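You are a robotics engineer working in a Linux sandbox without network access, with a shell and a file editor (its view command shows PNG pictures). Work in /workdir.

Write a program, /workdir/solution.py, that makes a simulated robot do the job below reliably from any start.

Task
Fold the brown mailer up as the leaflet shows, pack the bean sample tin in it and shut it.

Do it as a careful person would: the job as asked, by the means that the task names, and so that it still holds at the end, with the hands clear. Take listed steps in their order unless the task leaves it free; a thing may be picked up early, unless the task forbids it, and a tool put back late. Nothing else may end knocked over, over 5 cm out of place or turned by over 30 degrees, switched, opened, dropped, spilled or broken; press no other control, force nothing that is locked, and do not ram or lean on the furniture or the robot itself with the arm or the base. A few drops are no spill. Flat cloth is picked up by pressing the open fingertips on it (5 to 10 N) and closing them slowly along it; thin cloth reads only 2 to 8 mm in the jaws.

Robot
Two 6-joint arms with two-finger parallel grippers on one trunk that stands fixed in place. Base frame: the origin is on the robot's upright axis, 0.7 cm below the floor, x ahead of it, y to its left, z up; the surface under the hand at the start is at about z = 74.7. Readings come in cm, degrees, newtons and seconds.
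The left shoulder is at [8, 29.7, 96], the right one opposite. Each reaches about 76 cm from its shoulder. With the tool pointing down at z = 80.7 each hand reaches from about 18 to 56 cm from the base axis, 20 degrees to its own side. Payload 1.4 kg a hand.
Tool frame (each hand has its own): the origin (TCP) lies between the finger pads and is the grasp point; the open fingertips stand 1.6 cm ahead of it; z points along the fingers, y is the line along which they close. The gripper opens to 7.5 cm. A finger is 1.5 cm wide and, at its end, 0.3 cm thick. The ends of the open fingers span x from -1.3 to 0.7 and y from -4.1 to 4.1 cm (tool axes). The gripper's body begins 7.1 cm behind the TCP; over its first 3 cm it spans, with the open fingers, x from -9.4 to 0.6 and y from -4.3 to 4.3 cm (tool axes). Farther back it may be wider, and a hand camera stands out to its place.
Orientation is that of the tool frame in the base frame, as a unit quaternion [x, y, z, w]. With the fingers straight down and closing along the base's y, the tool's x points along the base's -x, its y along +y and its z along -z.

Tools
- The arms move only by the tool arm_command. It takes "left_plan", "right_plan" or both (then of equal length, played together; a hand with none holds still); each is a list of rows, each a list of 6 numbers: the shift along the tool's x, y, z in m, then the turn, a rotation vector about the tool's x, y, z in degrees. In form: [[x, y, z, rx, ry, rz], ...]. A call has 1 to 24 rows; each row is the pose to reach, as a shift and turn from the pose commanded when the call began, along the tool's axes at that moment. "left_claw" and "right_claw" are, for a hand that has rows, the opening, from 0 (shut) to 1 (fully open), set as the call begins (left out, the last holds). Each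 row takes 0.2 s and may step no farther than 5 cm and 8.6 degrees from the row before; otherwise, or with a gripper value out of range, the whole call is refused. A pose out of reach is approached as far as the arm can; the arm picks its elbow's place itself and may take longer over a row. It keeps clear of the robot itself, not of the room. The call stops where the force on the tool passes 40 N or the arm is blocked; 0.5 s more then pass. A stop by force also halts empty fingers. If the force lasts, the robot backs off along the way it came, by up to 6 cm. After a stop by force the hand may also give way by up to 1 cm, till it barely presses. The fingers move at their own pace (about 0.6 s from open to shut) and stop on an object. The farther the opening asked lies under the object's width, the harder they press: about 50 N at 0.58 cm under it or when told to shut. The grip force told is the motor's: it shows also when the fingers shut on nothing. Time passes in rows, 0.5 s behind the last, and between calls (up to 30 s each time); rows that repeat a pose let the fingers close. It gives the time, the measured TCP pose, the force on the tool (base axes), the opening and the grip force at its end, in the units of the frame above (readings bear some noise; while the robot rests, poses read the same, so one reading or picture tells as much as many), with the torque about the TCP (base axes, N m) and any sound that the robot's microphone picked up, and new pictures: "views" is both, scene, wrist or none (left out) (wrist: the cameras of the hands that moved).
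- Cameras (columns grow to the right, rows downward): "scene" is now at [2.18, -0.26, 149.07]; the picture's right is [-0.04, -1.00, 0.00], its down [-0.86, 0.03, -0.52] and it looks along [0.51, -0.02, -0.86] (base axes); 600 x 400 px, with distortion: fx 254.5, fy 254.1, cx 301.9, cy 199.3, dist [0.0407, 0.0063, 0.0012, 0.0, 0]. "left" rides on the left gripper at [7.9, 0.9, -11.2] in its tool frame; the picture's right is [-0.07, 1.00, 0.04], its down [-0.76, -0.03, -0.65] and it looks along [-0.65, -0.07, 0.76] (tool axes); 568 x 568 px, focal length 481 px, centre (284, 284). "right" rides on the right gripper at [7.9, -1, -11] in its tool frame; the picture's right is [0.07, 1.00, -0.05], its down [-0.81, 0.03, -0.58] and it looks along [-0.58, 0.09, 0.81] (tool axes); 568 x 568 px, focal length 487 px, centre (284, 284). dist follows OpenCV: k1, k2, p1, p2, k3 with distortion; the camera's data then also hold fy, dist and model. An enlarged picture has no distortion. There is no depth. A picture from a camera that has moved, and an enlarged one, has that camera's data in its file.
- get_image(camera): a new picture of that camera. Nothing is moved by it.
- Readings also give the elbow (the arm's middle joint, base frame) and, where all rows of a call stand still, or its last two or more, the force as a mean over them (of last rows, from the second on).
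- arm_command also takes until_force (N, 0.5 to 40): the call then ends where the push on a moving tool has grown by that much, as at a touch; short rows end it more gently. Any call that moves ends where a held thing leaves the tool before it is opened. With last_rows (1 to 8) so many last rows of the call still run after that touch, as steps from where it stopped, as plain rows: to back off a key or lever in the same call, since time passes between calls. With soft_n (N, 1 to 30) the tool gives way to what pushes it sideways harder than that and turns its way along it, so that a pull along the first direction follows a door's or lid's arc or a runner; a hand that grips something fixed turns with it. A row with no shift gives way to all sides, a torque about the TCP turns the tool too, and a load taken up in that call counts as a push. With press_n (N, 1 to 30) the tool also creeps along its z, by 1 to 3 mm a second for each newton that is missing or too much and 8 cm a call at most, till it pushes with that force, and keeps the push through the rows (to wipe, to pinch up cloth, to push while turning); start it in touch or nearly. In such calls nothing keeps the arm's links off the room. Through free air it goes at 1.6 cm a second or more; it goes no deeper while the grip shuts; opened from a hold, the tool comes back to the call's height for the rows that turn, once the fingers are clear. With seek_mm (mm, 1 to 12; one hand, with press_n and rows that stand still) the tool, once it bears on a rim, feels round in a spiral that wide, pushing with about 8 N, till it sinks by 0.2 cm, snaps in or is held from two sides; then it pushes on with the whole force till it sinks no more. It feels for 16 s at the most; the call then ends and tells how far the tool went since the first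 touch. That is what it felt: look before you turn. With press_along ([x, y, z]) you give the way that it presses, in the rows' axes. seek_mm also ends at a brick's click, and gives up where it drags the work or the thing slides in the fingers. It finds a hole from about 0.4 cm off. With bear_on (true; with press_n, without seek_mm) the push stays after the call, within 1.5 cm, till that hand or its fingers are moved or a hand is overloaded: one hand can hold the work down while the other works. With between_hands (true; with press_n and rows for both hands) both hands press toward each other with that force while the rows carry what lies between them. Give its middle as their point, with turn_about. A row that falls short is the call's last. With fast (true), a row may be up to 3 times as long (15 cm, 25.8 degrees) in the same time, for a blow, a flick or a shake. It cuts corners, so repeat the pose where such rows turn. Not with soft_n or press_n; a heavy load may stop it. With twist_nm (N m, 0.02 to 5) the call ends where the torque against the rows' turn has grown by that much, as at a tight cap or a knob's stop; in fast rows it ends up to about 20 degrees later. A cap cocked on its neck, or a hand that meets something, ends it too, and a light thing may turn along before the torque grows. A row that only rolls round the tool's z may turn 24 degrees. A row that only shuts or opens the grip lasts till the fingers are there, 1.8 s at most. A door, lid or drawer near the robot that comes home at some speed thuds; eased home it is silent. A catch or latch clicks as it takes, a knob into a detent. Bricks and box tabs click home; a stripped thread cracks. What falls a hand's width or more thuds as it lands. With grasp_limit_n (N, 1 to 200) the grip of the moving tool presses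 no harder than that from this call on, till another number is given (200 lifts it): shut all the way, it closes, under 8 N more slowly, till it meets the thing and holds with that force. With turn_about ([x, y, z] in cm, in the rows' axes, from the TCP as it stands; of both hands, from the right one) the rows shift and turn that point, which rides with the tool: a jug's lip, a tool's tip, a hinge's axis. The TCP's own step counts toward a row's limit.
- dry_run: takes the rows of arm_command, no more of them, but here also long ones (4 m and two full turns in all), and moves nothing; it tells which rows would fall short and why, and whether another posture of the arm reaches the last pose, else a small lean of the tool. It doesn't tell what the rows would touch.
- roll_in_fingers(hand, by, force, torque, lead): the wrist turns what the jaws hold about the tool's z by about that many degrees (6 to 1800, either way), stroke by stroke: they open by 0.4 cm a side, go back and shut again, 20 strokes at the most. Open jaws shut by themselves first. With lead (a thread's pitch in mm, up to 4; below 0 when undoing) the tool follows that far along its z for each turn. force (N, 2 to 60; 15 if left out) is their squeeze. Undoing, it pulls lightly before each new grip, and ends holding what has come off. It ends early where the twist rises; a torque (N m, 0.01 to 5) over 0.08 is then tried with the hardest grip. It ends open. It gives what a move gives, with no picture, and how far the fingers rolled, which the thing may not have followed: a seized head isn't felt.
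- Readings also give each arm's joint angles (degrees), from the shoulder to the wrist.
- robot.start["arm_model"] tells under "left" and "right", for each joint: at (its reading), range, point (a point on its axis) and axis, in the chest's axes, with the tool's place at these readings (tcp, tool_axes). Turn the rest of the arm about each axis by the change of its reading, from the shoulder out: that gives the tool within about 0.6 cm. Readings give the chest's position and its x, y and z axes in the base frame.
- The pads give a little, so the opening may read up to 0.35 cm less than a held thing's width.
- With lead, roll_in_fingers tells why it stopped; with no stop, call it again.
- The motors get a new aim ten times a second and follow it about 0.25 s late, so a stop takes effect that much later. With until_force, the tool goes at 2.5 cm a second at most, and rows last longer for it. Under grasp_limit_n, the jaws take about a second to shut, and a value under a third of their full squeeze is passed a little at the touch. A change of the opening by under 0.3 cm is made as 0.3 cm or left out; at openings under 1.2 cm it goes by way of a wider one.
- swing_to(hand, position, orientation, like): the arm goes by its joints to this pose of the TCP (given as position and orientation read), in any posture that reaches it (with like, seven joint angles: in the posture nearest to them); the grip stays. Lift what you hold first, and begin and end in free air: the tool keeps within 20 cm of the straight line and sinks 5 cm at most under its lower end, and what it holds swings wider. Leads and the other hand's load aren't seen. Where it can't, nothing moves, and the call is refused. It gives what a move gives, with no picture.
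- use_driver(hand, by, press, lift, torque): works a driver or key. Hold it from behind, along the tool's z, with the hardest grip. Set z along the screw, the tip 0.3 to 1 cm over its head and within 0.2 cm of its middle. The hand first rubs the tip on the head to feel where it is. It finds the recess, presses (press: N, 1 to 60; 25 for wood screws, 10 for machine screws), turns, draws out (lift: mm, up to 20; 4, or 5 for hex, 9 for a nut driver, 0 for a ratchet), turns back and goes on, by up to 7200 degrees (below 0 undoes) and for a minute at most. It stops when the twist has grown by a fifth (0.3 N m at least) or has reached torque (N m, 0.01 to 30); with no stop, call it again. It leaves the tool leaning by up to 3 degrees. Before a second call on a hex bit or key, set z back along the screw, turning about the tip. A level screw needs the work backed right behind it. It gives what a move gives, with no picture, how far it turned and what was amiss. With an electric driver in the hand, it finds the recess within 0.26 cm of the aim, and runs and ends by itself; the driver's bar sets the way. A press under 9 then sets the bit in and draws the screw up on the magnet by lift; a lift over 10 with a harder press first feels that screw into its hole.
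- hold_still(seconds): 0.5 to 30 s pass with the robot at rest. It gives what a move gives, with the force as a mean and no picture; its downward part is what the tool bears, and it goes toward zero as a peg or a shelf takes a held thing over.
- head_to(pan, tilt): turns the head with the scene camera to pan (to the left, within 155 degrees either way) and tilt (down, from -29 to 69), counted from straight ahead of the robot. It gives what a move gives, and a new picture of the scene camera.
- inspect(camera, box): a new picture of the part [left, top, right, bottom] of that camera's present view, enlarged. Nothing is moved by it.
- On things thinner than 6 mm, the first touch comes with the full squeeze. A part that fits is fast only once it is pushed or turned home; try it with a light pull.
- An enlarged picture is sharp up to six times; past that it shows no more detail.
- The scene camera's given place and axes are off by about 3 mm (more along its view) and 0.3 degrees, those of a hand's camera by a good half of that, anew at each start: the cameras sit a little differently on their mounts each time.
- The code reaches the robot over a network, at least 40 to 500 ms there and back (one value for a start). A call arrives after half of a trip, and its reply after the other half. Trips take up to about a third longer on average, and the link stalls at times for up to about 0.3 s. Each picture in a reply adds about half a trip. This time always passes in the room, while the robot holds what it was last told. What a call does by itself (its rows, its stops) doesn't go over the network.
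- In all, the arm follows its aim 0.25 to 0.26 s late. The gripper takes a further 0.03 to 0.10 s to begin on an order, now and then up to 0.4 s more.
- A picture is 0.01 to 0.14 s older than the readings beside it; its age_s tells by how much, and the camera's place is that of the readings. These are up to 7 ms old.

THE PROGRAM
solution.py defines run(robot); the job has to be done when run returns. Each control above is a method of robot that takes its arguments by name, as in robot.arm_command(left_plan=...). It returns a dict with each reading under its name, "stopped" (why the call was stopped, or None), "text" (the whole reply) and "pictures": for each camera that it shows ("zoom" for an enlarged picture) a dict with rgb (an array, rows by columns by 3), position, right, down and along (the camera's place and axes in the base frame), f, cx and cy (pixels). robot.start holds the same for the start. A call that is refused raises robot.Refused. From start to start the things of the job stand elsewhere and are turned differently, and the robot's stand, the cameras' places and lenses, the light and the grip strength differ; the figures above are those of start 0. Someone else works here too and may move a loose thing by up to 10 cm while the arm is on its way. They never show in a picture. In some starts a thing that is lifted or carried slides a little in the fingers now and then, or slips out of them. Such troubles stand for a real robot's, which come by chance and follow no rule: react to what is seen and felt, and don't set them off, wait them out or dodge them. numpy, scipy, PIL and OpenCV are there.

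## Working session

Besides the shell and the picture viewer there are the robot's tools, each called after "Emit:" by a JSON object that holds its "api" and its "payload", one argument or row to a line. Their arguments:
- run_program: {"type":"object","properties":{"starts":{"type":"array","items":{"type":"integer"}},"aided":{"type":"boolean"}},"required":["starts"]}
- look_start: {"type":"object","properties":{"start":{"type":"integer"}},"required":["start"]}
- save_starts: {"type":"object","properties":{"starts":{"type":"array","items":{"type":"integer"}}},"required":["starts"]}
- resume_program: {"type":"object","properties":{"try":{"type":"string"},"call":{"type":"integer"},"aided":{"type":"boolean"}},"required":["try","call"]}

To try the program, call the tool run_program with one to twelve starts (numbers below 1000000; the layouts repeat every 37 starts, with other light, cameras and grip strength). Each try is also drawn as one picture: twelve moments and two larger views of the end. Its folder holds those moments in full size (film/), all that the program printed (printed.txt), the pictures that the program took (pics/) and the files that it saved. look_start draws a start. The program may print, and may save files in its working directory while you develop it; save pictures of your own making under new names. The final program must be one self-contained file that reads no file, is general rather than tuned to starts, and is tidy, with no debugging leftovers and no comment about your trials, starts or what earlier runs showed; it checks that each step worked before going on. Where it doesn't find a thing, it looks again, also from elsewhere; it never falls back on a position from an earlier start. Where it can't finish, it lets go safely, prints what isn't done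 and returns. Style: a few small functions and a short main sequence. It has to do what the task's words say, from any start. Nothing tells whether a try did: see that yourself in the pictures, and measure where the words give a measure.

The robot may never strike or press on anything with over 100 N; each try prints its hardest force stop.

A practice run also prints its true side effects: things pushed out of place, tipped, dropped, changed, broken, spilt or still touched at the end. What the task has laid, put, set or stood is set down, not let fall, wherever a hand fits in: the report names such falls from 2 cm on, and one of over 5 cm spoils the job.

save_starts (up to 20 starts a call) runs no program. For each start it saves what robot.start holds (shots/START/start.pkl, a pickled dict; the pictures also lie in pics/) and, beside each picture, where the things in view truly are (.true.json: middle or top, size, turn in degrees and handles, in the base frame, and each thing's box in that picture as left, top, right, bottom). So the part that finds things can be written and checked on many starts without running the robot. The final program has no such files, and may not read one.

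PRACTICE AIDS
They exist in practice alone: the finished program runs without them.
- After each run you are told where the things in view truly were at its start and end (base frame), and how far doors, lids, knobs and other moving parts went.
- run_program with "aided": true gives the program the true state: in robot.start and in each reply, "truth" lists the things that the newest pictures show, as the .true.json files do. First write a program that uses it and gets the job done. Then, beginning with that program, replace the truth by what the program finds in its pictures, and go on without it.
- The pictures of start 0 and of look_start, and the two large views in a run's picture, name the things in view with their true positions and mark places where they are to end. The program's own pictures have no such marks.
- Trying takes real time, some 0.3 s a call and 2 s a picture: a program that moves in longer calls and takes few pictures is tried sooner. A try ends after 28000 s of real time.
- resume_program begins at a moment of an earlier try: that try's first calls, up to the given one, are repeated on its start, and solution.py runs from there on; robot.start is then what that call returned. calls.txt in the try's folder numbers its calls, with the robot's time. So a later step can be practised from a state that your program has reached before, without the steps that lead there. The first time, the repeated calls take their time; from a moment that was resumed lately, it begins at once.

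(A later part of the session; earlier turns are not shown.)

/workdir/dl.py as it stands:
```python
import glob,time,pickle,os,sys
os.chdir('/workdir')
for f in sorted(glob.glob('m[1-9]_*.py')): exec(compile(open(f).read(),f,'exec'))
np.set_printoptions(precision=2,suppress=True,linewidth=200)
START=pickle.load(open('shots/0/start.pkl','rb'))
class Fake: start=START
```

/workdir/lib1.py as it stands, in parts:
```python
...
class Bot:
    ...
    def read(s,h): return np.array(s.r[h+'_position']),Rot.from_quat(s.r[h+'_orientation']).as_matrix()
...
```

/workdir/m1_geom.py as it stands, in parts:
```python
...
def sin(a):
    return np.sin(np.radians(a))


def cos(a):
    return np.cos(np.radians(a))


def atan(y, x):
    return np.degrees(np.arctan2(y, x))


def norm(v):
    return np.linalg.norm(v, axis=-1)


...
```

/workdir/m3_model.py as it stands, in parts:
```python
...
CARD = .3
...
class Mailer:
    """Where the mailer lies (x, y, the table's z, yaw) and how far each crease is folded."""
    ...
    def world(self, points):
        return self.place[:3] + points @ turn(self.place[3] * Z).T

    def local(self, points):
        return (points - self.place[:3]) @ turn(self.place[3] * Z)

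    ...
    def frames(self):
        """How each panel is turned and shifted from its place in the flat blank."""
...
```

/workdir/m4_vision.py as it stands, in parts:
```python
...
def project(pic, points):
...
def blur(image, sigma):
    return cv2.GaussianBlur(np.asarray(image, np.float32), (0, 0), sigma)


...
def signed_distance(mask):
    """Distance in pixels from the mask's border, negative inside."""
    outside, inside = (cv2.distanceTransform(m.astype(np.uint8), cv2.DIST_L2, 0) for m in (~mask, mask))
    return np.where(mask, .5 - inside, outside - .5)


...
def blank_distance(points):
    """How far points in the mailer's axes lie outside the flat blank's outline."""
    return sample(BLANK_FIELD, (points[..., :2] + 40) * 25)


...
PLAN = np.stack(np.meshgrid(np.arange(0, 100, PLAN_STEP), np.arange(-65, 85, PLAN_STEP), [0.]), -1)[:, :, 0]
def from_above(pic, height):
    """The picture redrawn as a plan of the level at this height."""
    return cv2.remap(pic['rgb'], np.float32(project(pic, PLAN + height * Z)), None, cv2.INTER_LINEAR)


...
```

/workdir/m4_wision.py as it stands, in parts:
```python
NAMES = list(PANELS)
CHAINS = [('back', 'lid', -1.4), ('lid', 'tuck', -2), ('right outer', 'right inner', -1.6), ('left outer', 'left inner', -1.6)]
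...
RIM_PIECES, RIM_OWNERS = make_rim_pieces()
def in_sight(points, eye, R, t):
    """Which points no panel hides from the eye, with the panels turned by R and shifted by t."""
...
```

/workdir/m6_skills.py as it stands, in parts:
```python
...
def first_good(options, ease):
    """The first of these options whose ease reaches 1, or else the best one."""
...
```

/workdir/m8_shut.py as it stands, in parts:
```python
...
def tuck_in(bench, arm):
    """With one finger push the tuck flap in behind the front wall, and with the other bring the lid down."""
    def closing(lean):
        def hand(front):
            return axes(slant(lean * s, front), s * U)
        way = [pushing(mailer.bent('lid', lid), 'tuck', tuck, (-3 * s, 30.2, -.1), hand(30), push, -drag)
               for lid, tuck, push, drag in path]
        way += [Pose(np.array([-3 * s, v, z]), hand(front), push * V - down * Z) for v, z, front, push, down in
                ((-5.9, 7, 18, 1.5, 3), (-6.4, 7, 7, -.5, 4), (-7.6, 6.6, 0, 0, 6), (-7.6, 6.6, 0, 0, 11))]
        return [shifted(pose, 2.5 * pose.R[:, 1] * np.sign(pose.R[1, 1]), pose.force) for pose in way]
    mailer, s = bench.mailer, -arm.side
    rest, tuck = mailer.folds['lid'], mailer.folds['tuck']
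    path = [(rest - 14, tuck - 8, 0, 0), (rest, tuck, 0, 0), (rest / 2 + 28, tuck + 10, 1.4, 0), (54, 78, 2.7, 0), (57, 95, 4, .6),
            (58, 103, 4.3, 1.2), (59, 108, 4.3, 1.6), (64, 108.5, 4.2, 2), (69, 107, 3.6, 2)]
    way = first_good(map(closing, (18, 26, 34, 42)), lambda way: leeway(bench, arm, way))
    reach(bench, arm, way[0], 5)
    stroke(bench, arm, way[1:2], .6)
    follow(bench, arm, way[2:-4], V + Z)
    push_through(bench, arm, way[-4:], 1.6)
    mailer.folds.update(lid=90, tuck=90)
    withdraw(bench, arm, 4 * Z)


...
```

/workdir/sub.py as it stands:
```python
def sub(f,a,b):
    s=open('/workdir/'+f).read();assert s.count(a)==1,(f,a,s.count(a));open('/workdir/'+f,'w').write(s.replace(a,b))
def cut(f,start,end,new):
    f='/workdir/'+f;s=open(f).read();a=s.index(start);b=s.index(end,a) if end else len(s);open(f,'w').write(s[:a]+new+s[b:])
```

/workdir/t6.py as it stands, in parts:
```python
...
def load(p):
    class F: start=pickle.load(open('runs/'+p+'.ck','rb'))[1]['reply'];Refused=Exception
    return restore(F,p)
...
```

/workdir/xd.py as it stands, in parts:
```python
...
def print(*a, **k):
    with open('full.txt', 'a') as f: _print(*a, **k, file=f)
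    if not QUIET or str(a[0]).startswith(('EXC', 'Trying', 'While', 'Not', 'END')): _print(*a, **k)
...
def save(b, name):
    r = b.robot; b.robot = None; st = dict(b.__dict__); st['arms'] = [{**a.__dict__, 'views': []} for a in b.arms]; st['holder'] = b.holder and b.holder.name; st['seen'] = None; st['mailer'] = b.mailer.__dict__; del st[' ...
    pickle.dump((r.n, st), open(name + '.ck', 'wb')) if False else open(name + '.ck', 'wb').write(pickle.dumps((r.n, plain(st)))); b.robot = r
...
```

View /workdir/o.png

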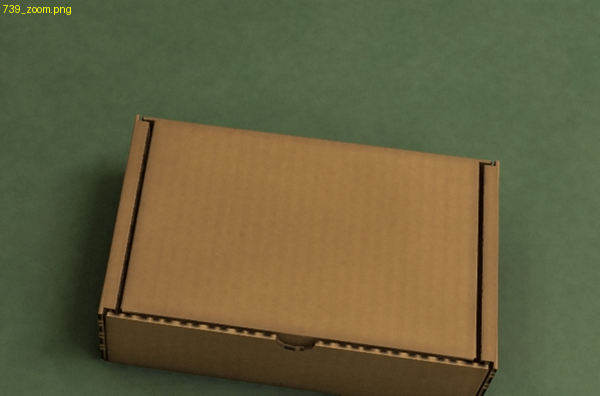

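```bash
cd /workdir && cat > e.py <<'E'
from sub import *
cut('m8_shut.py','    path = [(rest - 14','    way = first_good(map(closing','''    path = [(rest - 14, tuck - 8, 0, 0), (rest, tuck, 0, 0), (rest / 2 + 25, tuck + 10, 1.4, 0), (49, 78, 2.7, -.3), (50, 95, 4, 0),
            (51, 103, 4.5, .6), (53, 108, 4.6, 1), (58, 109, 4.6, 1.2), (63, 109, 4.5, 1.4), (68, 107, 4, 1.4)]
''')
E
python e.py
cat m4_vision.py m4_wision.py tv.py
```

```text
# ---------------------------------------------------------------- seeing

def camera_axes(pic):
    return np.column_stack([pic['right'], pic['down'], pic['along']])


def project(pic, points):
    x, y, z = np.moveaxis((points - pic['position']) @ camera_axes(pic), -1, 0)
    x, y = x / np.maximum(z, .1), y / np.maximum(z, .1)
    k1, k2, p1, p2, k3 = pic.get('dist', np.zeros(5))
    r = x * x + y * y
    radial = 1 + r * (k1 + r * (k2 + r * k3))
    return np.stack([pic['f'] * (x * radial + 2 * p1 * x * y + p2 * (r + 2 * x * x)) + pic['cx'] - .5,
                     pic.get('fy', pic['f']) * (y * radial + 2 * p2 * x * y + p1 * (r + 2 * y * y)) + pic['cy'] - .5], -1)


def sample(image, pixels):
    return map_coordinates(image, np.moveaxis(pixels[..., ::-1], -1, 0), order=1, mode='nearest')


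def blur(image, sigma):
    return cv2.GaussianBlur(np.asarray(image, np.float32), (0, 0), sigma)


def redness(rgb):
    rgb = blur(rgb, 1.2) + 4
    return np.log(rgb[..., 0] / rgb[..., 1])


def signed_distance(mask):
    """Distance in pixels from the mask's border, negative inside."""
    outside, inside = (cv2.distanceTransform(m.astype(np.uint8), cv2.DIST_L2, 0) for m in (~mask, mask))
    return np.where(mask, .5 - inside, outside - .5)


def make_blank_map():
    numbers = np.zeros((2000, 2000), np.uint8)
    for number, panel in enumerate(PANELS.values(), 1):
        cv2.fillPoly(numbers, [np.int32((panel.corners[:, :2] + 40) * 25 * 16)], number, shift=4)
    return numbers


BLANK_MAP = make_blank_map()
BLANK_FIELD = signed_distance(BLANK_MAP > 0) / 25 + .02


def blank_distance(points):
    """How far points in the mailer's axes lie outside the flat blank's outline."""
    return sample(BLANK_FIELD, (points[..., :2] + 40) * 25)


def outline_rays(pic):
    """Rays, in the camera's axes, along the border between brown card and green table."""
    red = redness(pic['rgb'])
    down, across = np.gradient(blur(red, 1.2))
    rows, columns = np.nonzero(cv2.Canny(np.int16(across * 1e4), np.int16(down * 1e4), 250, 400, L2gradient=True))
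    pixels = np.column_stack([columns, rows])
    way = unit(np.column_stack([across[rows, columns], down[rows, columns]]))
    profile = sample(red, pixels + np.arange(-6, 7)[:, None, None] * way)
    low, high = profile[:2].mean(0), profile[-2:].mean(0)
    step = (high - low) * (high > .04) * (low > -.55)
    clean = step > max(.25, .8 * np.percentile(np.r_[step, 0], 85))
    shift = (.5 - (profile[2:-2] - low)[:, clean] / (high - low)[clean]).sum(0)
    pixels = (pixels[clean] + shift[:, None] * way[clean])[::3]
    return np.column_stack([pixels + .5 - [pic['cx'], pic['cy']], np.full(len(pixels), pic['f'])])


def outline_misfit(mailer, eye, rays):
    eye, rays = mailer.local(eye), rays @ turn(mailer.place[3] * Z)
    slopes = rays / np.minimum(rays[:, 2:], -1)
    return np.minimum(*(blank_distance(eye + (z - eye[2]) * slopes) for z in (0, CARD)))


def fit(misfit, start, spread, scales, usual=None):
    """Robust least squares, from coarse to fine, with a weak pull towards the usual values."""
    usual, found = start if usual is None else usual, start
    for scale in scales:
        def cost(x):
            e = misfit(x) / scale
            return np.r_[.3 * e / np.hypot(1, e), (x - usual) / spread]
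        found = least_squares(lambda t: cost(found + (t - 1) * spread), np.ones(len(start)), diff_step=.001,
                              max_nfev=12, ftol=1e-3).x * spread - spread + found
    return found


PLAN_STEP = .5
PLAN = np.stack(np.meshgrid(np.arange(0, 100, PLAN_STEP), np.arange(-65, 85, PLAN_STEP), [0.]), -1)[:, :, 0]


def from_above(pic, height):
    """The picture redrawn as a plan of the level at this height."""
    return cv2.remap(pic['rgb'], np.float32(project(pic, PLAN + height * Z)), None, cv2.INTER_LINEAR)


def matches(plan, weights, reach, yaws):
    """Where and how turned a pattern of weights fits a plan, best first: the match, x, y and the yaw."""
    count = int(reach / PLAN_STEP)
    grid = np.stack(np.meshgrid(*[np.arange(-count, count + 1) * PLAN_STEP] * 2, [0.]), -1)[:, :, 0]
    plan = np.pad(np.float32(plan), count, mode='edge')
    fits = np.array([cv2.matchTemplate(plan, np.float32(high / high.sum() - low / low.sum()), cv2.TM_CCORR)
                     for high, low in (weights(grid @ turn(yaw * Z)) for yaw in yaws)])
    while True:
        k, row, column = np.unravel_index(fits.argmax(), fits.shape)
        yield fits.max(), *PLAN[row, column, :2], yaws[k]
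        fits[:, norm(PLAN - PLAN[row, column]) < reach] = -9


def spot_blank(pic, table):
    """The rough place of the flat blank in a wide picture, or None."""
    def weights(points):
        return blank_distance(points) < 0, abs(blank_distance(points) - 2) < 2
    plan = np.clip(redness(from_above(pic, table)), -.2, .2)
    match, x, y, yaw = next(matches(plan, weights, 37, range(-225, 135, 5)))
    return [x, y, table, yaw] if match > .13 else None


def spot_tin(pic, table):
    """The likeliest places of the tin in a wide picture, by its pale label between the dark teal ends."""
    def weights(points):
        along, across = abs(points[..., 0]), abs(points[..., 1])
        return (along < 3.3) & (across < 1.8), (abs(along - 5.2) < .9) & (across < 2.4)
    red, green, blue = np.moveaxis(np.log(blur(from_above(pic, table + TIN[2]), .5) + 8), -1, 0)
    teal = (green + blue) / 2 - red
    pale = cv2.morphologyEx(np.minimum(red, blue + .2), cv2.MORPH_TOPHAT, np.ones((15, 15)))
    teal = cv2.morphologyEx(teal, cv2.MORPH_TOPHAT, np.ones((19, 19)))
    found = matches(np.minimum(pale, .6) - np.minimum(teal, .6), weights, 7, range(0, 180, 10))
    return [np.array([x, y, table, yaw]) for match, x, y, yaw in islice(found, 4) if match > .45]


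def fit_tin(pic, place):
    """The tin's exact place from its label in a close picture, or None."""
    def colour(points):
        return np.log([sample(channel, project(pic, points)) + 8 for channel in np.moveaxis(blur(pic['rgb'], 1), -1, 0)])
    grid = np.stack(np.meshgrid(*[np.arange(-100, 101) / 10] * 2, [TIN[2]]), -1)[:, :, 0] + place[:3]
    light = colour(grid)
    label = np.percentile(light[:, 80:121, 80:121], 80, (1, 2))
    pale = cv2.morphologyEx(np.uint8(light[0] > label[0] - .5), cv2.MORPH_OPEN, np.ones((3, 3)))
    for contour in cv2.findContours(pale, cv2.RETR_LIST, cv2.CHAIN_APPROX_SIMPLE)[0]:
        middle, sides, yaw = cv2.minAreaRect(contour)
        found = np.array([*grid[0, 0, :2] + np.array(middle) / 10, place[2], yaw + 90 * (sides[1] > sides[0])])
        if norm(np.sort(sides) / 10 - LABEL) < .8:
            red, _, blue = label[:, None] - colour(Mailer(found).world(np.array([[5, 0, TIN[2]], [-5, 0, TIN[2]]])))
            if np.minimum(blue, red - blue).max() > .3:
                return found
    return None


def map_table(pic, mailer):
    """The table's front and right edges (inward normals and offsets), and balls that fence off the leaflet."""
    red = redness(from_above(pic, mailer.place[2]))
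    distance = blank_distance(mailer.local(PLAN))
    table, card = np.percentile(red[abs(distance - 4) < 2], 40), np.median(red[distance < -1])
    green = cv2.morphologyEx(np.uint8(red < .75 * table + .25 * card), cv2.MORPH_OPEN, np.ones((7, 7)))
    _, labels = cv2.connectedComponents(green | np.uint8(distance < 2))
    top = (labels == np.median(labels[distance < 0])) & (green > 0)
    points = PLAN[top]

    def support(way):
        return np.sum((points @ way < (points @ way).min() + 1) & (points[:, 0] > MOUNT_SHADOW + 2))
    inward = max((turn(angle * Z) @ U for angle in np.arange(-35, 80, .5)), key=support)
    offset = (points @ inward).min() - .5
    normals = np.column_stack([inward, np.cross(Z, inward)])
    strange = np.uint8(~top & (distance > 2) & (PLAN @ inward > offset + 35) & (PLAN[..., 0] > MOUNT_SHADOW))
    strange = cv2.morphologyEx(strange, cv2.MORPH_OPEN, cv2.getStructuringElement(cv2.MORPH_ELLIPSE, (17, 17)))
    rim = PLAN[abs(signed_distance(strange > 0) + 6) < .5][::3]
    fence = [np.column_stack([rim + .5 * h * unit(rim) + (mailer.place[2] + h) * Z, np.full(len(rim), 3.2)])
             for h in range(1, 27, 5)]
    return (normals, (points @ normals).min(0) - .5), np.vstack(fence)


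def fit_blank(pic, place, height_spread):
    rays = outline_rays(pic) @ camera_axes(pic).T

    def misfit(x):
        return outline_misfit(Mailer(x[:4]), pic['position'], rays) - x[4]
    found = fit(misfit, np.r_[place, 0], np.array([5, 5, height_spread, 15, .05]), (1.5, .5, .15))
    return found[:4], np.sum(abs(misfit(found)) < .2)


def take_view(arm, mailer, pic):
    """What is needed of a hand camera's picture: the joint angles, and the eye and rays in the hand's axes."""
    p, R, _ = arm.read
    return arm.link_angles(), R.T @ (pic['position'] - p), outline_rays(pic) @ camera_axes(pic).T @ R, mailer


def camera_mount(arm, q, errors):
    p, R, _ = arm.corrected(q, errors)
    return Pose(p + R @ errors[18:21], R @ turn(errors[21:]))


def true_picture(arm, pic):
    """A hand camera's picture with the camera's place as calibrated."""
    p, R, _ = camera_mount(arm, arm.link_angles(), arm.errors)
    R = R @ arm.read.R.T
    return {**pic, 'position': p + R @ (pic['position'] - arm.read.p), **{way: R @ pic[way] for way in ('right', 'down', 'along')}}


def locate_hand(arm, view, scales):
    """The pose of the camera's mount at which the flat blank looks as in this view, or None."""
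    q, eye, rays, mailer = view
    p, R, _ = camera_mount(arm, q, arm.errors)
    rays = rays[abs(outline_misfit(mailer, p + R @ eye, rays @ R.T)) < 2.5 * scales[0]]

    def misfit(x):
        return outline_misfit(mailer, p + x[:3] + turn(x[3:]) @ R @ eye, rays @ (turn(x[3:]) @ R).T)
    found = fit(misfit, np.zeros(6), np.repeat([.7, 2.5], 3), scales)
    if np.sum(abs(misfit(found)) < .1) < max(80, .6 * len(rays)):
        return None
    return Pose(p + found[:3], turn(found[3:]) @ R)


def fit_arm(arm, views):
    """Fit the arm's errors to its views of the flat blank. Gives the number of views that agree."""
    def misfit(errors):
        pairs = [(camera_mount(arm, q, errors), pose) for q, pose in seen if pose is not None]
        return np.ravel([[a.p - b.p, turn_of(a.R @ b.R.T) / 4] for a, b in pairs])
    for scales in ((1.6, .6, .2, .06), (.5, .2, .06)):
        seen = [(view[0], locate_hand(arm, view, scales)) for view in views]
        arm.errors = fit(misfit, arm.errors, 12 * ERROR_SPREAD, (1, .3), USUAL_ERRORS)
    return np.sum(norm(misfit(arm.errors).reshape(-1, 6)) < .5)


NAMES = list(PANELS)
CHAINS = [('back', 'lid', -1.4), ('lid', 'tuck', -2), ('right outer', 'right inner', -1.6), ('left outer', 'left inner', -1.6)]


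def make_rim_pieces():
    """The ends of short pieces of all panels' rims, and the panel that each belongs to."""
    rims = [rim_points(panel.corners) for panel in PANELS.values()]
    return (np.concatenate([np.stack([rim, np.roll(rim, -1, 0)], 1) for rim in rims]),
            np.repeat(range(len(rims)), list(map(len, rims))))


RIM_PIECES, RIM_OWNERS = make_rim_pieces()


def in_sight(points, eye, R, t):
    """Which points no panel hides from the eye, with the panels turned by R and shifted by t."""
    points, eye = (points - t[:, None]) @ R, (eye - t[:, None]) @ R
    share = points[..., 2:] - CARD / 2
    share /= points[..., 2:] - eye[..., 2:]
    cells = np.int32(np.clip(points[..., :2] + share * (eye - points)[..., :2] + 40, 0, 79) * 25)
    hit = BLANK_MAP[cells[..., 1], cells[..., 0]] == np.arange(len(R))[:, None] + 1
    return ~(hit & (share[..., 0] > .005)).any(0)


def likeness(pic, arms):
    """A function that tells how well a mailer's outline and edges agree with this picture, around the arms."""
    light = np.log(blur(pic['rgb'], .8) + 6)
    brown = light[..., 0] - light[..., 2]
    free = np.ones_like(brown)
    for *centre, radius in arms:
        depth = (centre - pic['position']) @ pic['along']
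        cv2.circle(free, np.int32(project(pic, np.array(centre))), int((radius + .6) * pic['f'] / depth), 0, -1)
    low, high = np.percentile(brown, [40, 97])
    for _ in range(3):
        low, high = (np.median(brown[(brown > (low + high) / 2) == side]) for side in (False, True))
    card = np.clip((2 * brown - low - high) / (high - low) * 1.5, -free, 1)
    down, across = np.gradient(light[..., 0]) * (signed_distance(card > .2) < -2)
    edges = np.sqrt([blur((cos(a) * down - sin(a) * across) ** 2, .8) for a in range(0, 180, 30)])
    edges = np.tanh((edges - 2 * np.median(edges[:, card > .5])).clip(0) / EDGE_STRENGTH).reshape(6, -1)

    def score(mailer):
        R, t = mailer.frames()
        ends = RIM_PIECES @ R[RIM_OWNERS].transpose(0, 2, 1) + t[RIM_OWNERS, None]
        skin = CARD / 2 * R[RIM_OWNERS, :, 2]
        a, b, *faces = np.int32(16 * project(pic, mailer.world(np.array([*ends.swapaxes(0, 1), ends[:, 0] + skin,
                                                                          ends[:, 0] - skin]))))
        shape, lines = np.zeros((2, *card.shape), np.uint8)
        for face, k in product(faces, range(len(R))):
            cv2.fillPoly(shape, [face[RIM_OWNERS == k]], 1, shift=4)
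        slopes = np.round(atan(*(b - a).T[::-1]) / 30) % 6
        seen = in_sight(ends.mean(1), mailer.local(pic['position']), R, t)
        for k in range(6):
            cv2.polylines(lines, np.stack([a, b], 1)[seen & (slopes == k)], False, k + 1, 2, shift=4)
        drawn = np.flatnonzero(lines > 0)
        return ((cv2.mean(card, shape)[0] * cv2.countNonZero(shape) + EDGE_WEIGHT * edges[lines.flat[drawn] - 1, drawn].sum())
                * (norm(pic['position'] - mailer.place[:3]) * 0 + 85 / pic['f']) ** 2 + ends[..., 2].clip(max=0).sum())
    return score


EDGE_STRENGTH, EDGE_WEIGHT = .05, 2


def fit_mailer(score, guess, loose):
    """The mailer that scores best near the guess, by its place and the angles of the loose creases."""
    def changed(x):
        return Mailer(guess.place + [x[0] / 6, x[1] / 6, 0, x[2] / 2],
                      {**guess.folds, **{name: guess.folds[name] + by for name, by in zip(loose, x[3:])}})

    def merit(x):
        mailer = changed(x)
        if not -60 < min(mailer.folds.values()) <= max(mailer.folds.values()) < 125:
            return -np.inf
        return score(mailer) - .2 * np.log1p((x[3:] / 6) ** 2).sum()
    ways = list(np.eye(3 + len(loose)))
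    ways += [ways[3 + loose.index(a)] + k * ways[3 + loose.index(b)] for a, b, k in CHAINS if a in loose and b in loose]

    def climb(x, stages):
        best = merit(x)
        for step, count, some in stages:
            for way in some:
                best, x = max([(best, x)] + [(merit(x + k * step * way), x + k * step * way)
                                             for k in range(-count, count + 1) if k], key=lambda pair: pair[0])
        return best, x
    starts = [climb(0 * ways[0], [(9, 6, ways[:3])] * 3 + [(2, 3, ways[:3])] * 2)[1]]
    starts += [0 * ways[0]] * int(norm(starts[0]) > 3)
    stages = [(4, 3, ways[3:]), (2, 2, ways), (5, 20, ways[3:]), (2, 3, ways), (4, 5, ways[3:]), (2, 2, ways)]
    _, x = max((climb(x, stages) for x in starts), key=lambda pair: pair[0])
    return changed(climb(x, [(1, 2, ways), (.5, 1, ways)] * 2)[1])
exec(open('/workdir/dl.py').read())
from PIL import Image
np.set_printoptions(precision=2)
def draw(pic,m,im=None,col=(255,255,0)):
    im=np.uint8(np.clip(pic['rgb']*(170/np.percentile(pic['rgb'][...,0],90)),0,255)) if im is None else im
    R,t=m.frames();ends=RIM_PIECES@R[RIM_OWNERS].transpose(0,2,1)+t[RIM_OWNERS,None]
    for p in project(pic,m.world(ends.mean(1)[in_sight(ends.mean(1),m.local(pic['position']),R,t)])): cv2.circle(im,np.int32(p+.5),1,col,-1)
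    return im
def sh(n):return n.replace('left ','L').replace('right ','R').replace(' ear','E')
def diff(m,tr,lim=3.5): return '%s '%((m.place-tr.place)[[0,1,3]])+' '.join('%s %.0f/%.0f'%(sh(n),m.folds[n],tr.folds[n]) for n in NAMES if abs(m.folds[n]-tr.folds[n])>lim)
if __name__=='__main__':
  rng=np.random.default_rng(0);ims=[]
  for run in sys.argv[1:]:
    S=pickle.load(open(glob.glob(f'runs/{run}*/shots.pkl')[0],'rb'))
    for k,(tag,pic,pl,fo,arms) in enumerate(S):
        if (run,k) in (('036',15),('054',2)) or tag not in ('released','swept','pried','out','raised','box','','packed') or pl is None: continue
        tr=Mailer(pl,fo);lock=set()
        for s in ('left','right'):
            if fo[s+' inner']>85: lock|={n for n in NAMES if n.startswith(s) and 'wing' not in n}|{'front','back'}
        loose=[n for n in NAMES[1:] if n not in lock and 'top' not in n]
        for n in lock: tr.folds[n]=90
        g=Mailer(pl+rng.normal(size=4)*[1,1,0,3],{n:tr.folds[n]+(rng.normal()*8 if n in loose and abs(fo[n])>5 else 0) for n in NAMES})
        t=time.time();sc=likeness(pic,arms);m=fit_mailer(sc,g,loose)
        print(run,k,tag,'%.1fs'%(time.time()-t),'%.1f'%(sc(m)-sc(tr)),diff(m,tr));ims.append(draw(pic,m))
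  pickle.dump(ims,open('/tmp/ims.pkl','wb'))
```

```bash
cd /workdir && for r in 097_8 098_0 098_3 098_4 098_12 101_3 102_3; do echo "== $r"; grep -h 'LOOK' runs/${r%_*}_start${r#*_}/full.txt | sed 's/moved.*| vision//; s/  */ /g; s/LOOK//; s/\[ /[/; s/0\././g; s/-\. /0 /g; s/ \. / 0 /g' | tr '\n' ';' ; echo; done; ls -la runs/09[78]*/shots.pkl runs/10*/shots.pkl | awk '{print $5,$9}' | tr '\n' ' '
```

```text
== 097_8
  0 [0 .1 -.2] ;  1 [-.1 0 -.4] Router 6/0 Rinner -5/0 RbackE 8/0 RfrontE 5/0 Rwing 10/0;  2 [5.3 -.4 -1.7] front 64/38 back 14/32 lid 67/-0 RbackE 34/1 RfrontE 6/0 Rwing 19/1 Louter 98/-0 Ltop 33/0 Linner 24/0 LbackE 101/0 LfrontE 65/5;  3 [-.1 0 -.3] RbackE 9/1 Rwing 21/1;  4 [. -.1 .8] Lwing -12/-1;  5 [.2 -.2 .9] RbackE 16/-1 Rwing 10/1 Lwing -7/-1;  6 [.1 .1 -.2] ;  7 [.1 .2 0 ] lid -6/-0 Lwing -12/-1;  8 [.1 0 . ] ;  9 [.1 0 -.3] Rwing -4/1;  10 [0 0 -.1] lid -5/-0;  11 [0 0 .1] Lwing -8/-1;  12 [.1 -.2 .8] lid 12/-0 Louter 8/0 Linner -8/0;  13 [.1 0 .2] Lwing -9/-1;  14 [.1 -.1 .2] Rwing 7/1 Lwing -6/-1;  15 [.2 0 -.5] Rwing -9/1 LbackE 7/-1;  16 [.1 0 -.2] ;  17 [.2 -.2 0 ] back 57/52 lid -7/-1 Rwing 30/1;  18 [.1 0 -.2] Linner -10/0 LbackE 99/93 LfrontE 84/93 Lwing -6/-1;  19 [.1 0 -.2] RbackE 98/91 Ltop -6/-0 LfrontE 84/93;  20 [. 0 .] RbackE 97/91 Louter 5/0 Ltop -6/-0 Linner -5/0;  21 [.2 0 -.4] ;  22 [.1 0 -.4] LfrontE 84/92;  23 [.1 .1 .2] LfrontE 84/92 Lwing -10/-1;  24 [.1 0 -.3] ;
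== 098_0
  0 [. .1 -.3] ;  1 [.1 0 -.2] ;  2 [.2 .1 -.3] back 38/31 lid -12/-0 Lwing -5/0;  3 [. .1 0 ] Louter 6/0 Linner -14/0;  4 [.1 .3 -.7] Rinner -8/-0 Lwing 10/0;  5 [.2 .2 -.5] Lwing 28/0;  6 [.1 .1 -.2] Ltop -7/-0 Lwing -7/0;  7 [.1 .2 -.6] RfrontE 86/91 LbackE 7/-1 Lwing -6/0;  8 [.3 0 -.1] Router 37/43 Rinner 11/1 LbackE 5/-1 Lwing -6/0;  9 [.1 0 -.9] RbackE 124/89 Rwing -9/1;  10 [.2 0 -.2] lid 5/-0 RbackE 125/89 Rwing -4/1 Lwing -6/0;  11 [.2 0 0 ] RbackE 125/89 Linner -5/1;  12 [.1 0 -.3] RbackE 94/89 Louter 8/0 Ltop -5/1 Linner -10/1;  13 [.1 0 . ] Rtop 6/1 RbackE 94/89 Louter 7/0 Ltop -8/1 Linner -4/1;  14 [-1. -.3 -.7] front 62/54 back 65/73 Router 52/46 Rtop 72/60 Rinner 9/30 RbackE 95/89 Rwing -9/1 Louter 21/0 Ltop -4/1 Linner -21/1;
== 098_3
  0 [. .1 -.3] Rinner -8/-0 RbackE 5/0;  1 [-.1 0 0 ] Rinner -6/-0 LbackE 5/0;  2 [-.1 0 -.1] Linner -7/-0;  3 [. 0 -.] ;  4 [.1 .2 -.6] Rinner -5/0 Lwing 7/0;  5 [.2 0 . ] back 62/56 lid -11/0 Lwing 22/0;  6 [.1 .1 0 ] Louter 7/0 Ltop -11/-0 Lwing -9/0;  7 [.1 -.1 .4] Lwing -10/0;  8 [.4 .1 .2] Router 35/42 Rtop 11/1 LbackE 10/-1 Lwing -6/0;  9 [.1 0 -.2] tuck -12/-0 RbackE 112/88 Linner -4/1 Lwing -9/0;  10 [.2 0 . ] lid 5/-0 tuck -10/-0 RbackE 116/88 Lwing -8/0;  11 [.2 0 . ] Rtop 6/1 RbackE 115/88 Rwing 24/1 Lwing 23/0;  12 [. 0 .] RbackE 94/88 Louter 7/0 Linner -11/1 LbackE 112/96 LfrontE 100/95;  13 [.1 0 0 ] RbackE 99/88 Louter 5/0 Linner -8/1 LbackE 125/104;  14 [-.2 -.1 -1.1] tuck -49/-0 Router 60/48 Rtop -14/62 Rinner 89/29 Rwing -12/1 Linner -5/1;
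== 098_4
  0 [0 .1 .2] Rinner -6/0 RbackE 6/0;  1 [. 0 .5] ;  2 [-.2 .1 .1] Router 14/0 Rinner -19/0 RbackE 8/0 Rwing 29/0;  3 [. 0 .5] Linner -9/0;  4 [.1 .2 .1] ;  5 [.1 .1 .3] back 61/54 lid -11/0 Rinner -6/-0 Rwing -4/1;  6 [. .2 .1] Lwing 22/0;  7 [-.2 0 .8] Router 47/42 Rtop -4/1 Louter 10/1 Ltop -4/1 Lwing -9/0;  8 [. .1 -.1] back 60/54 lid -14/0;  9 [0 .1 .3] lid -4/0 Lwing 23/0;  10 [.1 .1 .1] RbackE 74/85;  11 [.1 0 0 ] Rwing -9/1;  12 [.1 0 . ] Rwing -6/1;  13 [.2 .1 .5] Rinner 11/1 LbackE 118/97 LfrontE 83/94;  14 [.1 0 .6] tuck 8/-0 Rwing 11/1 Louter 7/0 Ltop -10/-0 LbackE 124/100 Lwing 6/0;  15 [-.9 -.1 -.3] front 62/54 back 60/72 lid 3/-8 Rtop 85/62 Rinner 2/31 Rwing -4/1 Louter 19/0 Ltop -8/-0 Linner -22/0 Lwing 7/-1;
== 098_12
  0 [0 0 .] Rinner -5/0 RbackE 5/0;  1 [. -.1 .1] Linner -7/-0;  2 [. 0 .3] Linner -5/-0;  3 [13.6 1.8 15.2] back 106/74 lid 8/1 Router 64/0 Rinner 17/-0 Louter 67/0 Linner 19/0 LbackE -46/-1 LfrontE 91/37;  4 [. 0 .] ;  5 [.1 0 . ] Ltop -6/-0;  6 [.1 0 .1] ;  7 [. 0 -.1] Rwing -8/1;  8 [.3 0 .2] Rinner 8/1 LbackE 6/-1;  9 [.1 -.1 .3] Linner -8/1;  10 [. 0 -.2] Rtop 6/1 Rinner -7/1;  11 [.1 -.1 .2] Rinner -5/1 LfrontE 86/91;  12 [. 0 -.1] LbackE 116/96 LfrontE 97/93;  13 [.1 0 . ] Rtop 7/1 Rinner -5/1 LbackE 117/99;  14 [.1 0 .1] LfrontE 84/91;  15 [0 0 .1] tuck -46/-0 Rwing -6/1;  16 [.1 0 .2] ;  17 [.1 0 -.1] ;  18 [.1 0 -.1] ;  19 [.1 0 0 ] ;  20 [.1 0 -.2] ;  21 [.1 0 .6] ;  22 [.1 0 -.1] ;  23 [.1 0 .1] ;  24 [.1 0 . ] ;  25 [.1 0 .1] ;  26 [. 0 .5] tuck 63/51;  27 [.1 0 .2] lid 72/43 tuck 108/65 Rwing 86/92;  28 [. 0 .2] lid 72/44 tuck 108/65 Rwing 86/92;
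== 101_3
  0 [.2 0 -.3] LbackE 103/94 LfrontE 99/92;  1 [.2 -.1 0 ] Ltop -4/1 LfrontE 85/92;  2 [.3 0 -.3] LfrontE 84/92;  3 [.2 0 -.1] ;  4 [.2 .1 -.2] ;  5 [.1 0 -.2] ;  6 [.1 0 -.7] tuck 6/-0 Lwing 5/0;  7 [.2 0 -.5] tuck 5/-0;  8 [.2 0 -.2] ;  9 [.2 0 -.5] ;  10 [.2 -.1 -.8] tuck 43/50 Rwing 72/92;  11 [.1 -.1 -.7] tuck 43/50 Rwing 87/92;  12 [. -.1 -.6] lid 82/36 tuck 115/63 Rwing 85/92;  13 [.1 -.1 -.5] lid 72/44 tuck 120/66;
== 102_3
  0 [.2 -.1 -.2] Rwing 71/92 Lwing 96/87;  1 [. 0 .2] ;
3584245 runs/097_start1/shots.pkl 5 runs/097_start10/shots.pkl 3584245 runs/097_start2/shots.pkl 3584246 runs/097_start5/shots.pkl 2867470 runs/097_start7/shots.pkl 17919716 runs/097_start8/shots.pkl 10751960 runs/098_start0/shots.pkl 5 runs/098_start1/shots.pkl 5 runs/098_start10/shots.pkl 20786384 runs/098_start12/shots.pkl 5 runs/098_start16/shots.pkl 5 runs/098_start2/shots.pkl 10751959 runs/098_start3/shots.pkl 11468742 runs/098_start4/shots.pkl 5 runs/100_start3/shots.pkl 10034792 runs/101_start3/shots.pkl 1433930 runs/102_start3/shots.pkl 
```

```bash
cd /workdir && cat > tv.py <<'E'
exec(open('/workdir/dl.py').read())
from PIL import Image
np.set_printoptions(precision=1)
def bright(pic): return np.uint8(np.clip(pic['rgb']*(190/np.percentile(pic['rgb'][...,0],95)),0,255))
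def draw(pic,m,im=None,col=(255,255,0)):
    im=bright(pic) if im is None else im
    R,t=m.frames();ends=RIM_PIECES@R[RIM_OWNERS].transpose(0,2,1)+t[RIM_OWNERS,None]
    for p in project(pic,m.world(ends.mean(1)[in_sight(ends.mean(1),m.local(pic['position']),R,t)])): cv2.circle(im,np.int32(p+.5),1,col,-1)
    return im
def sh(n):return n.replace('left ','L').replace('right ','R').replace(' ear','E')
def diff(m,tr,lim=3.5): return '%s '%((m.place-tr.place)[[0,1,3]])+' '.join('%s %.0f/%.0f'%(sh(n),m.folds[n],tr.folds[n]) for n in NAMES if abs(m.folds[n]-tr.folds[n])>lim)
def shots(r): return pickle.load(open('runs/%s_start%s/shots.pkl'%tuple(r.split('_')),'rb'))
def shot(s): r,k=s.split(':');return shots(r)[int(k)]
def sheet(ims,cols,f='o.png'):
    ims=list(ims)+[0*ims[0]]*(-len(ims)%cols);Image.fromarray(np.vstack([np.hstack(ims[k:k+cols]) for k in range(0,len(ims),cols)])).save(f)
E
cat > a1.py <<'E'
exec(open('tv.py').read())
sheet([bright(shot(s)[1]) for s in '097_8:2 098_12:3 098_0:9 098_3:13 098_12:27 098_0:5'.split()],2)
E
python a1.py
```

```text
(no output)
```

View /workdir/o.png

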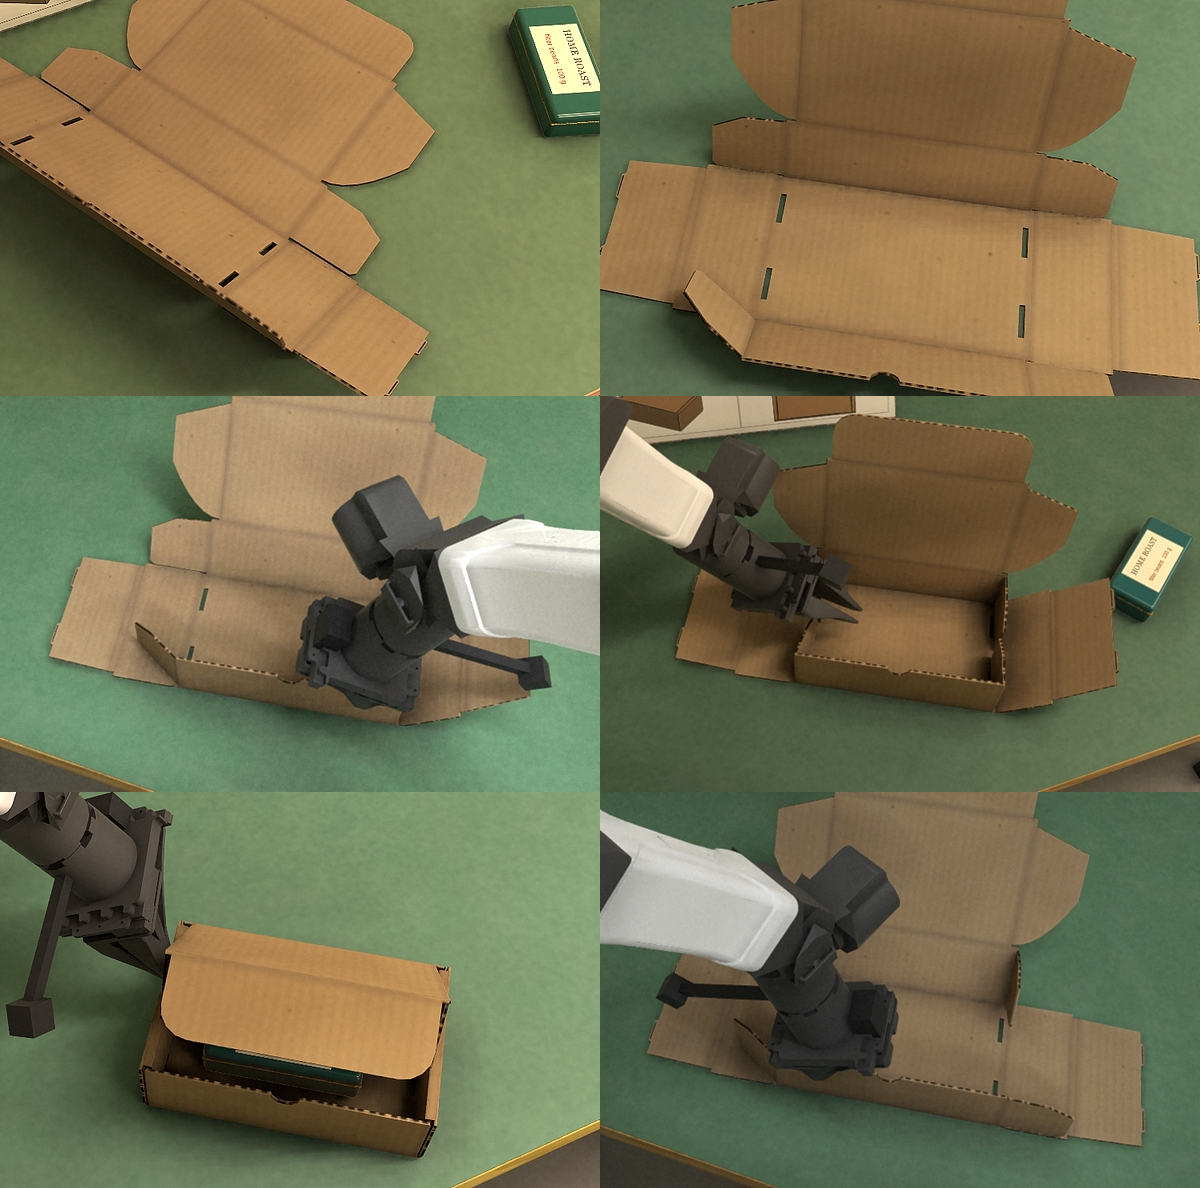

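```bash
cd /workdir && cat > e.py <<'E'
from sub import *
cut('m4_wision.py','def likeness(',None,'''def chroma(pic):
    light = np.log(blur(pic['rgb'], .8) + 5)
    return light[..., :1] - light[..., 1:]


def learn_palette(pic, blank):
    """The hues of the flat blank and of the table round it."""
    distance, hues = blank_distance(blank.local(PLAN)), chroma({'rgb': from_above(pic, blank.place[2])})
    return np.median(hues[distance < -1], 0), np.median(hues[abs(distance - 2) < 1], 0)


def likeness(pic, palette, arms):
    """A function that tells, in cm2, how well a mailer's outline and edges agree with this picture, around the arms."""
    free = np.ones(pic['rgb'].shape[:2], np.float32)
    for *centre, radius in arms:
        depth = (centre - pic['position']) @ pic['along']
        cv2.circle(free, np.int32(project(pic, np.array(centre))), int((radius + .8) * pic['f'] / depth), 0, -1)
    card = np.float32(np.clip(2.5 - 5 * norm(chroma(pic) - palette[0]) / norm(palette[1] - palette[0]), -free, 1))
    inside = signed_distance(blur(card, 1.5) > 0) < -3
    light = np.log(blur(pic['rgb'][..., 0], .8) + 6)
    down, across = np.gradient(light - blur(light, 4)) * inside
    edges = np.sqrt([blur((cos(a) * down - sin(a) * across) ** 2, 1) for a in range(0, 180, 30)])
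    edges = np.tanh((edges - 2 * np.median(edges[:, inside])).clip(0) / EDGE_STRENGTH)
    edges = ((edges - EDGE_PENALTY) * inside).reshape(6, -1)

    def score(mailer):
        R, t = mailer.frames()
        ends = RIM_PIECES @ R[RIM_OWNERS].transpose(0, 2, 1) + t[RIM_OWNERS, None]
        skin = CARD / 2 * R[RIM_OWNERS, :, 2]
        a, b, *faces = np.int32(16 * project(pic, mailer.world(np.array([*ends.swapaxes(0, 1), ends[:, 0] + skin,
                                                                          ends[:, 0] - skin]))))
        shape, lines = np.zeros((2, *card.shape), np.uint8)
        for face, k in product(faces, range(len(R))):
            cv2.fillPoly(shape, [face[RIM_OWNERS == k]], 1, shift=4)
        slopes = np.round(atan(*(b - a).T[::-1]) / 30) % 6
        seen = in_sight(ends.mean(1), mailer.local(pic['position']), R, t)
        for k in range(6):
            cv2.polylines(lines, np.stack([a, b], 1)[seen & (slopes == k)], False, k + 1, 2, shift=4)
        drawn = np.flatnonzero(lines > 0)
        return ((cv2.mean(card, shape)[0] * cv2.countNonZero(shape) + EDGE_WEIGHT * edges[lines.flat[drawn] - 1, drawn].sum())
                * (85 / pic['f']) ** 2 + ends[..., 2].clip(max=0).sum())
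    return score


EDGE_STRENGTH, EDGE_WEIGHT, EDGE_PENALTY, DOUBT = .04, 2, .1, 1.


def fit_mailer(score, guess, loose):
    """The mailer that scores best near the guess, by its place and the angles of the loose creases."""
    def changed(x):
        return Mailer(guess.place + [x[0] / 6, x[1] / 6, 0, x[2] / 2],
                      {**guess.folds, **{name: guess.folds[name] + by for name, by in zip(loose, x[3:])}})

    def merit(x):
        mailer = changed(x)
        if not -30 < min(mailer.folds.values()) <= max(mailer.folds.values()) < 120:
            return -np.inf
        return score(mailer) - DOUBT * np.log1p(abs(x[3:]) / 4).sum()
    ways = list(np.eye(3 + len(loose)))
    ways += [ways[3 + loose.index(a)] + k * ways[3 + loose.index(b)] for a, b, k in CHAINS if a in loose and b in loose]

    def climb(x, stages):
        best = merit(x)
        for step, count, some in stages:
            for way in some:
                best, x = max([(best, x)] + [(merit(x + k * step * way), x + k * step * way)
                                             for k in range(-count, count + 1) if k], key=lambda pair: pair[0])
        return best, x
    starts = [climb(0 * ways[0], [(9, 6, ways[:3])] * 3 + [(2, 3, ways[:3])] * 2)[1]]
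    starts += [0 * ways[0]] * int(norm(starts[0]) > 3)
    stages = [(4, 3, ways[3:]), (2, 2, ways), (5, 20, ways[3:]), (2, 3, ways), (4, 5, ways[3:]), (2, 2, ways)]
    _, x = max((climb(x, stages) for x in starts), key=lambda pair: pair[0])
    return changed(climb(x, [(1, 2, ways), (.5, 1, ways)] * 2)[1])
''')
E
python e.py; cat > a2.py <<'E'
exec(open('tv.py').read())
import multiprocessing as mp
cv2.setNumThreads(1)
for a in sys.argv[2:]:
    if '=' in a: exec(a)
RUNS=[a for a in sys.argv[2:] if '=' not in a] or '098_0 098_3 098_4 098_12 101_3 102_3 097_8'.split()
MODE=sys.argv[1]
def pal(r):
    s=shots({'101_3':'098_3','102_3':'098_3'}.get(r,r))[0];return learn_palette(s[1],Mailer(s[2]))
J=[]
for r in RUNS:
    r,*only=r.split(':');S=shots(r);p=pal(r)
    J+=[(r,k,p,s,S[min(k+1,len(S)-1)]) for k,s in enumerate(S) if s[2] is not None and (not only or str(k) in only)]
def one(i):
    r,k,p,(n,pic,pl,fo,arms,gp,gf,lock),nx=J[i]
    tr=Mailer(pl,fo);tr.folds.update(dict.fromkeys(lock,90));g=Mailer(gp,gf)
    if MODE=='fail':
        g=Mailer(pl,nx[6])
        if nx[7]!=lock or max(abs(g.folds[n]-tr.folds[n]) for n in NAMES)<8: return None
    if MODE=='moved':
        rng=np.random.default_rng(i);a=rng.uniform(0,360);g.place+=[9*cos(a),9*sin(a),0,rng.uniform(-25,25)]
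        if i%3: return None
    t=time.time();sc=likeness(pic,p,arms);m=fit_mailer(sc,g,[n for n in NAMES[1:] if n not in lock])
    return '%s:%d'%(r,k),time.time()-t,sc(m)-sc(tr),(m.place-tr.place)[[0,1,3]],' '.join('%s %.0f/%.0f'%(sh(n),m.folds[n],tr.folds[n])+'*'*(abs(m.folds[n]-g.folds[n])<1) for n in NAMES if abs(m.folds[n]-tr.folds[n])>5.5),draw(pic,m)
with mp.Pool(2) as P: O=[o for o in P.map(one,range(len(J)),1) if o]
print('; '.join('%s %.1f %s%s'%(o[0],o[2],o[4],' %s'%o[3]*int(max(abs(o[3])/[.4,.4,1])>1)) for o in O if o[4] or max(abs(o[3])/[.4,.4,1])>1))
E=np.array([o[3] for o in O]);np.set_printoptions(precision=2);print(len(O),'t %.1f'%np.mean([o[1] for o in O]),np.median(E,0),np.percentile(abs(E),90,0))
pickle.dump({o[0]:o[5] for o in O},open('/tmp/ims.pkl','wb'))
E
export OMP_NUM_THREADS=1 OPENBLAS_NUM_THREADS=1; time python a2.py true
```

```text
multiprocessing.pool.RemoteTraceback: 
"""
Traceback (most recent call last):
  File "/workdir/a2.py", line 24, in one
    return '%s:%d'%(r,k),time.time()-t,sc(m)-sc(tr),(m.place-tr.place)[[0,1,3]],' '.join('%s %.0f/%.0f'%(sh(n),m.folds[n],tr.folds[n])+'*'*(abs(m.folds[n]-g.folds[n])<1) for n in NAMES if abs(m.folds[n]-tr.folds[n])>5.5),draw(pic,m)
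                                                                                ~~~~~~~~^^^^^^^^^^^^^^^^^^^^^^^^^^^^^^^^^^^^^^^^^^^^^^^^^^^^^^^^^^^^^^^^^^^^^^^^^^^^^^^^^^^^^^^^^^^^^^^^^^^^^^^^^^^^^^^^^^^^^^^^^^^^^^^^^^^^
  File "/workdir/a2.py", line 24, in <genexpr>
    return '%s:%d'%(r,k),time.time()-t,sc(m)-sc(tr),(m.place-tr.place)[[0,1,3]],' '.join('%s %.0f/%.0f'%(sh(n),m.folds[n],tr.folds[n])+'*'*(abs(m.folds[n]-g.folds[n])<1) for n in NAMES if abs(m.folds[n]-tr.folds[n])>5.5),draw(pic,m)
                                                                                                                                       ~~~^^~~~~~~~~~~~~~~~~~~~~~~~~~~~~~
TypeError: can't multiply sequence by non-int of type 'numpy.bool'
"""

The above exception was the direct cause of the following exception:

Traceback (most recent call last):
  File "/workdir/a2.py", line 25, in <module>
    with mp.Pool(2) as P: O=[o for o in P.map(one,range(len(J)),1) if o]
                                        ~~~~~^^^^^^^^^^^^^^^^^^^^^
TypeError: can't multiply sequence by non-int of type 'numpy.bool'

real	3m16.170s
user	6m26.903s
sys	0m0.258s
```

```bash
cd /workdir && sed -i "s/'\*'\*(abs/'*'*int(abs/" a2.py; export OMP_NUM_THREADS=1 OPENBLAS_NUM_THREADS=1; python a2.py true 2>&1 | tail -5
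```

```text
098_0:8 9.8 Rinner 8/1; 098_0:9 7.2 lid 6/-0; 098_0:13 3.8 LbackE 98/105*; 098_0:14 -5.7 front 62/54 back 66/73 Router 58/46 Rtop -10/60 Rinner 86/30 Rwing -5/1 Louter 19/0 Linner -20/1 LfrontE 100/93* [-0.9 -0.2 -0.2]; 098_3:9 5.9 RbackE 66/88; 098_3:10 9.3 RbackE 70/88; 098_3:11 8.6 RbackE 70/88; 098_3:13 8.2 LfrontE 95/101*; 098_3:14 -8.5 Router 58/48 Rtop -4/62 Rinner 81/29 RbackE 80/88 Rwing -9/1 LfrontE 101/92* [-0.5 -0.1 -1.6]; 098_4:11 4.8 lid -9/-0; 098_4:12 5.4 RfrontE 80/90; 098_4:13 12.1 LfrontE 83/94; 098_4:15 -18.0 front 62/54 back 60/72 lid 6/-8 Router 51/45 Rtop -4/62 Rinner 86/31 RbackE 22/85 Rwing -5/1 Louter 7/0 Linner -15/0 LbackE 100/94* LfrontE 96/90* [-0.9  0.2 -1.3]; 098_12:9 3.9 RbackE 79/90; 098_12:10 2.5 RbackE 83/90; 098_12:11 3.9 RbackE 83/90; 098_12:14 14.4 LfrontE 84/91; 098_12:25 11.0 Lwing 74/90; 098_12:27 9.6 lid 70/43 tuck 108/65; 098_12:28 7.3 lid 70/44 tuck 100/65; 101_3:0 26.5 LbackE 103/94* LfrontE 101/92*; 101_3:2 33.2 Rwing 50/1; 101_3:8 13.4 Rwing 39/92 [ 0.   0.  -1.5]; 101_3:9 16.7 Rwing 41/92 [ 0.  -0.1 -1.2]; 101_3:10 17.4 Rwing 69/92; 101_3:11 10.5 Rwing 10/92; 101_3:12 18.3 lid 59/36 tuck 94/63 Rwing -29/92; 101_3:13 15.0 lid 72/44* tuck 110/66; 102_3:0 11.1 Rwing 67/92; 097_8:2 155.4 front 74/38 lid 52/-0 RbackE 38/1 Rwing 23/1 Louter 103/-0 LbackE 86/0 LfrontE 53/5 [ 4.3 -0.9 -0.7]; 097_8:5 -1.9 RbackE 10/-1; 097_8:12 9.2 lid 5/-0 RbackE 51/92; 097_8:14 9.6 RbackE 54/92; 097_8:16 8.5 RbackE 52/91; 097_8:17 10.7 RbackE 54/91; 097_8:18 11.4 RbackE 54/91; 097_8:20 6.2 LbackE 60/99
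116 t 3.6 [ 0.    0.   -0.06] [0.12 0.14 0.61]
```

```bash
cd /workdir && cat > a3.py <<'E'
exec(open('tv.py').read())
I=pickle.load(open('/tmp/ims.pkl','rb'));o=[]
for s in sys.argv[1:]:
    r=s.split(':')[0];z=shots({'101_3':'098_3','102_3':'098_3'}.get(r,r))[0];p=learn_palette(z[1],Mailer(z[2]));S=shot(s);print(p)
    f=likeness(S[1],p,S[4]);c=dict(zip(f.__code__.co_freevars,[x.cell_contents for x in f.__closure__]))
    e=c['edges'].max(0).reshape(c['card'].shape).clip(0)
    o+=[I[s],np.uint8(np.stack([255*e,64+60*c['card'],64+60*c['card']],-1))]
sheet(o,2)
E
python a3.py 101_3:12 097_8:17 098_3:14
```

```text
(array([0.3, 0.7], dtype=float32), array([-0.2,  0.2], dtype=float32))
(array([0.3, 0.7], dtype=float32), array([-0. ,  0.1], dtype=float32))
(array([0.3, 0.7], dtype=float32), array([-0.2,  0.2], dtype=float32))
```

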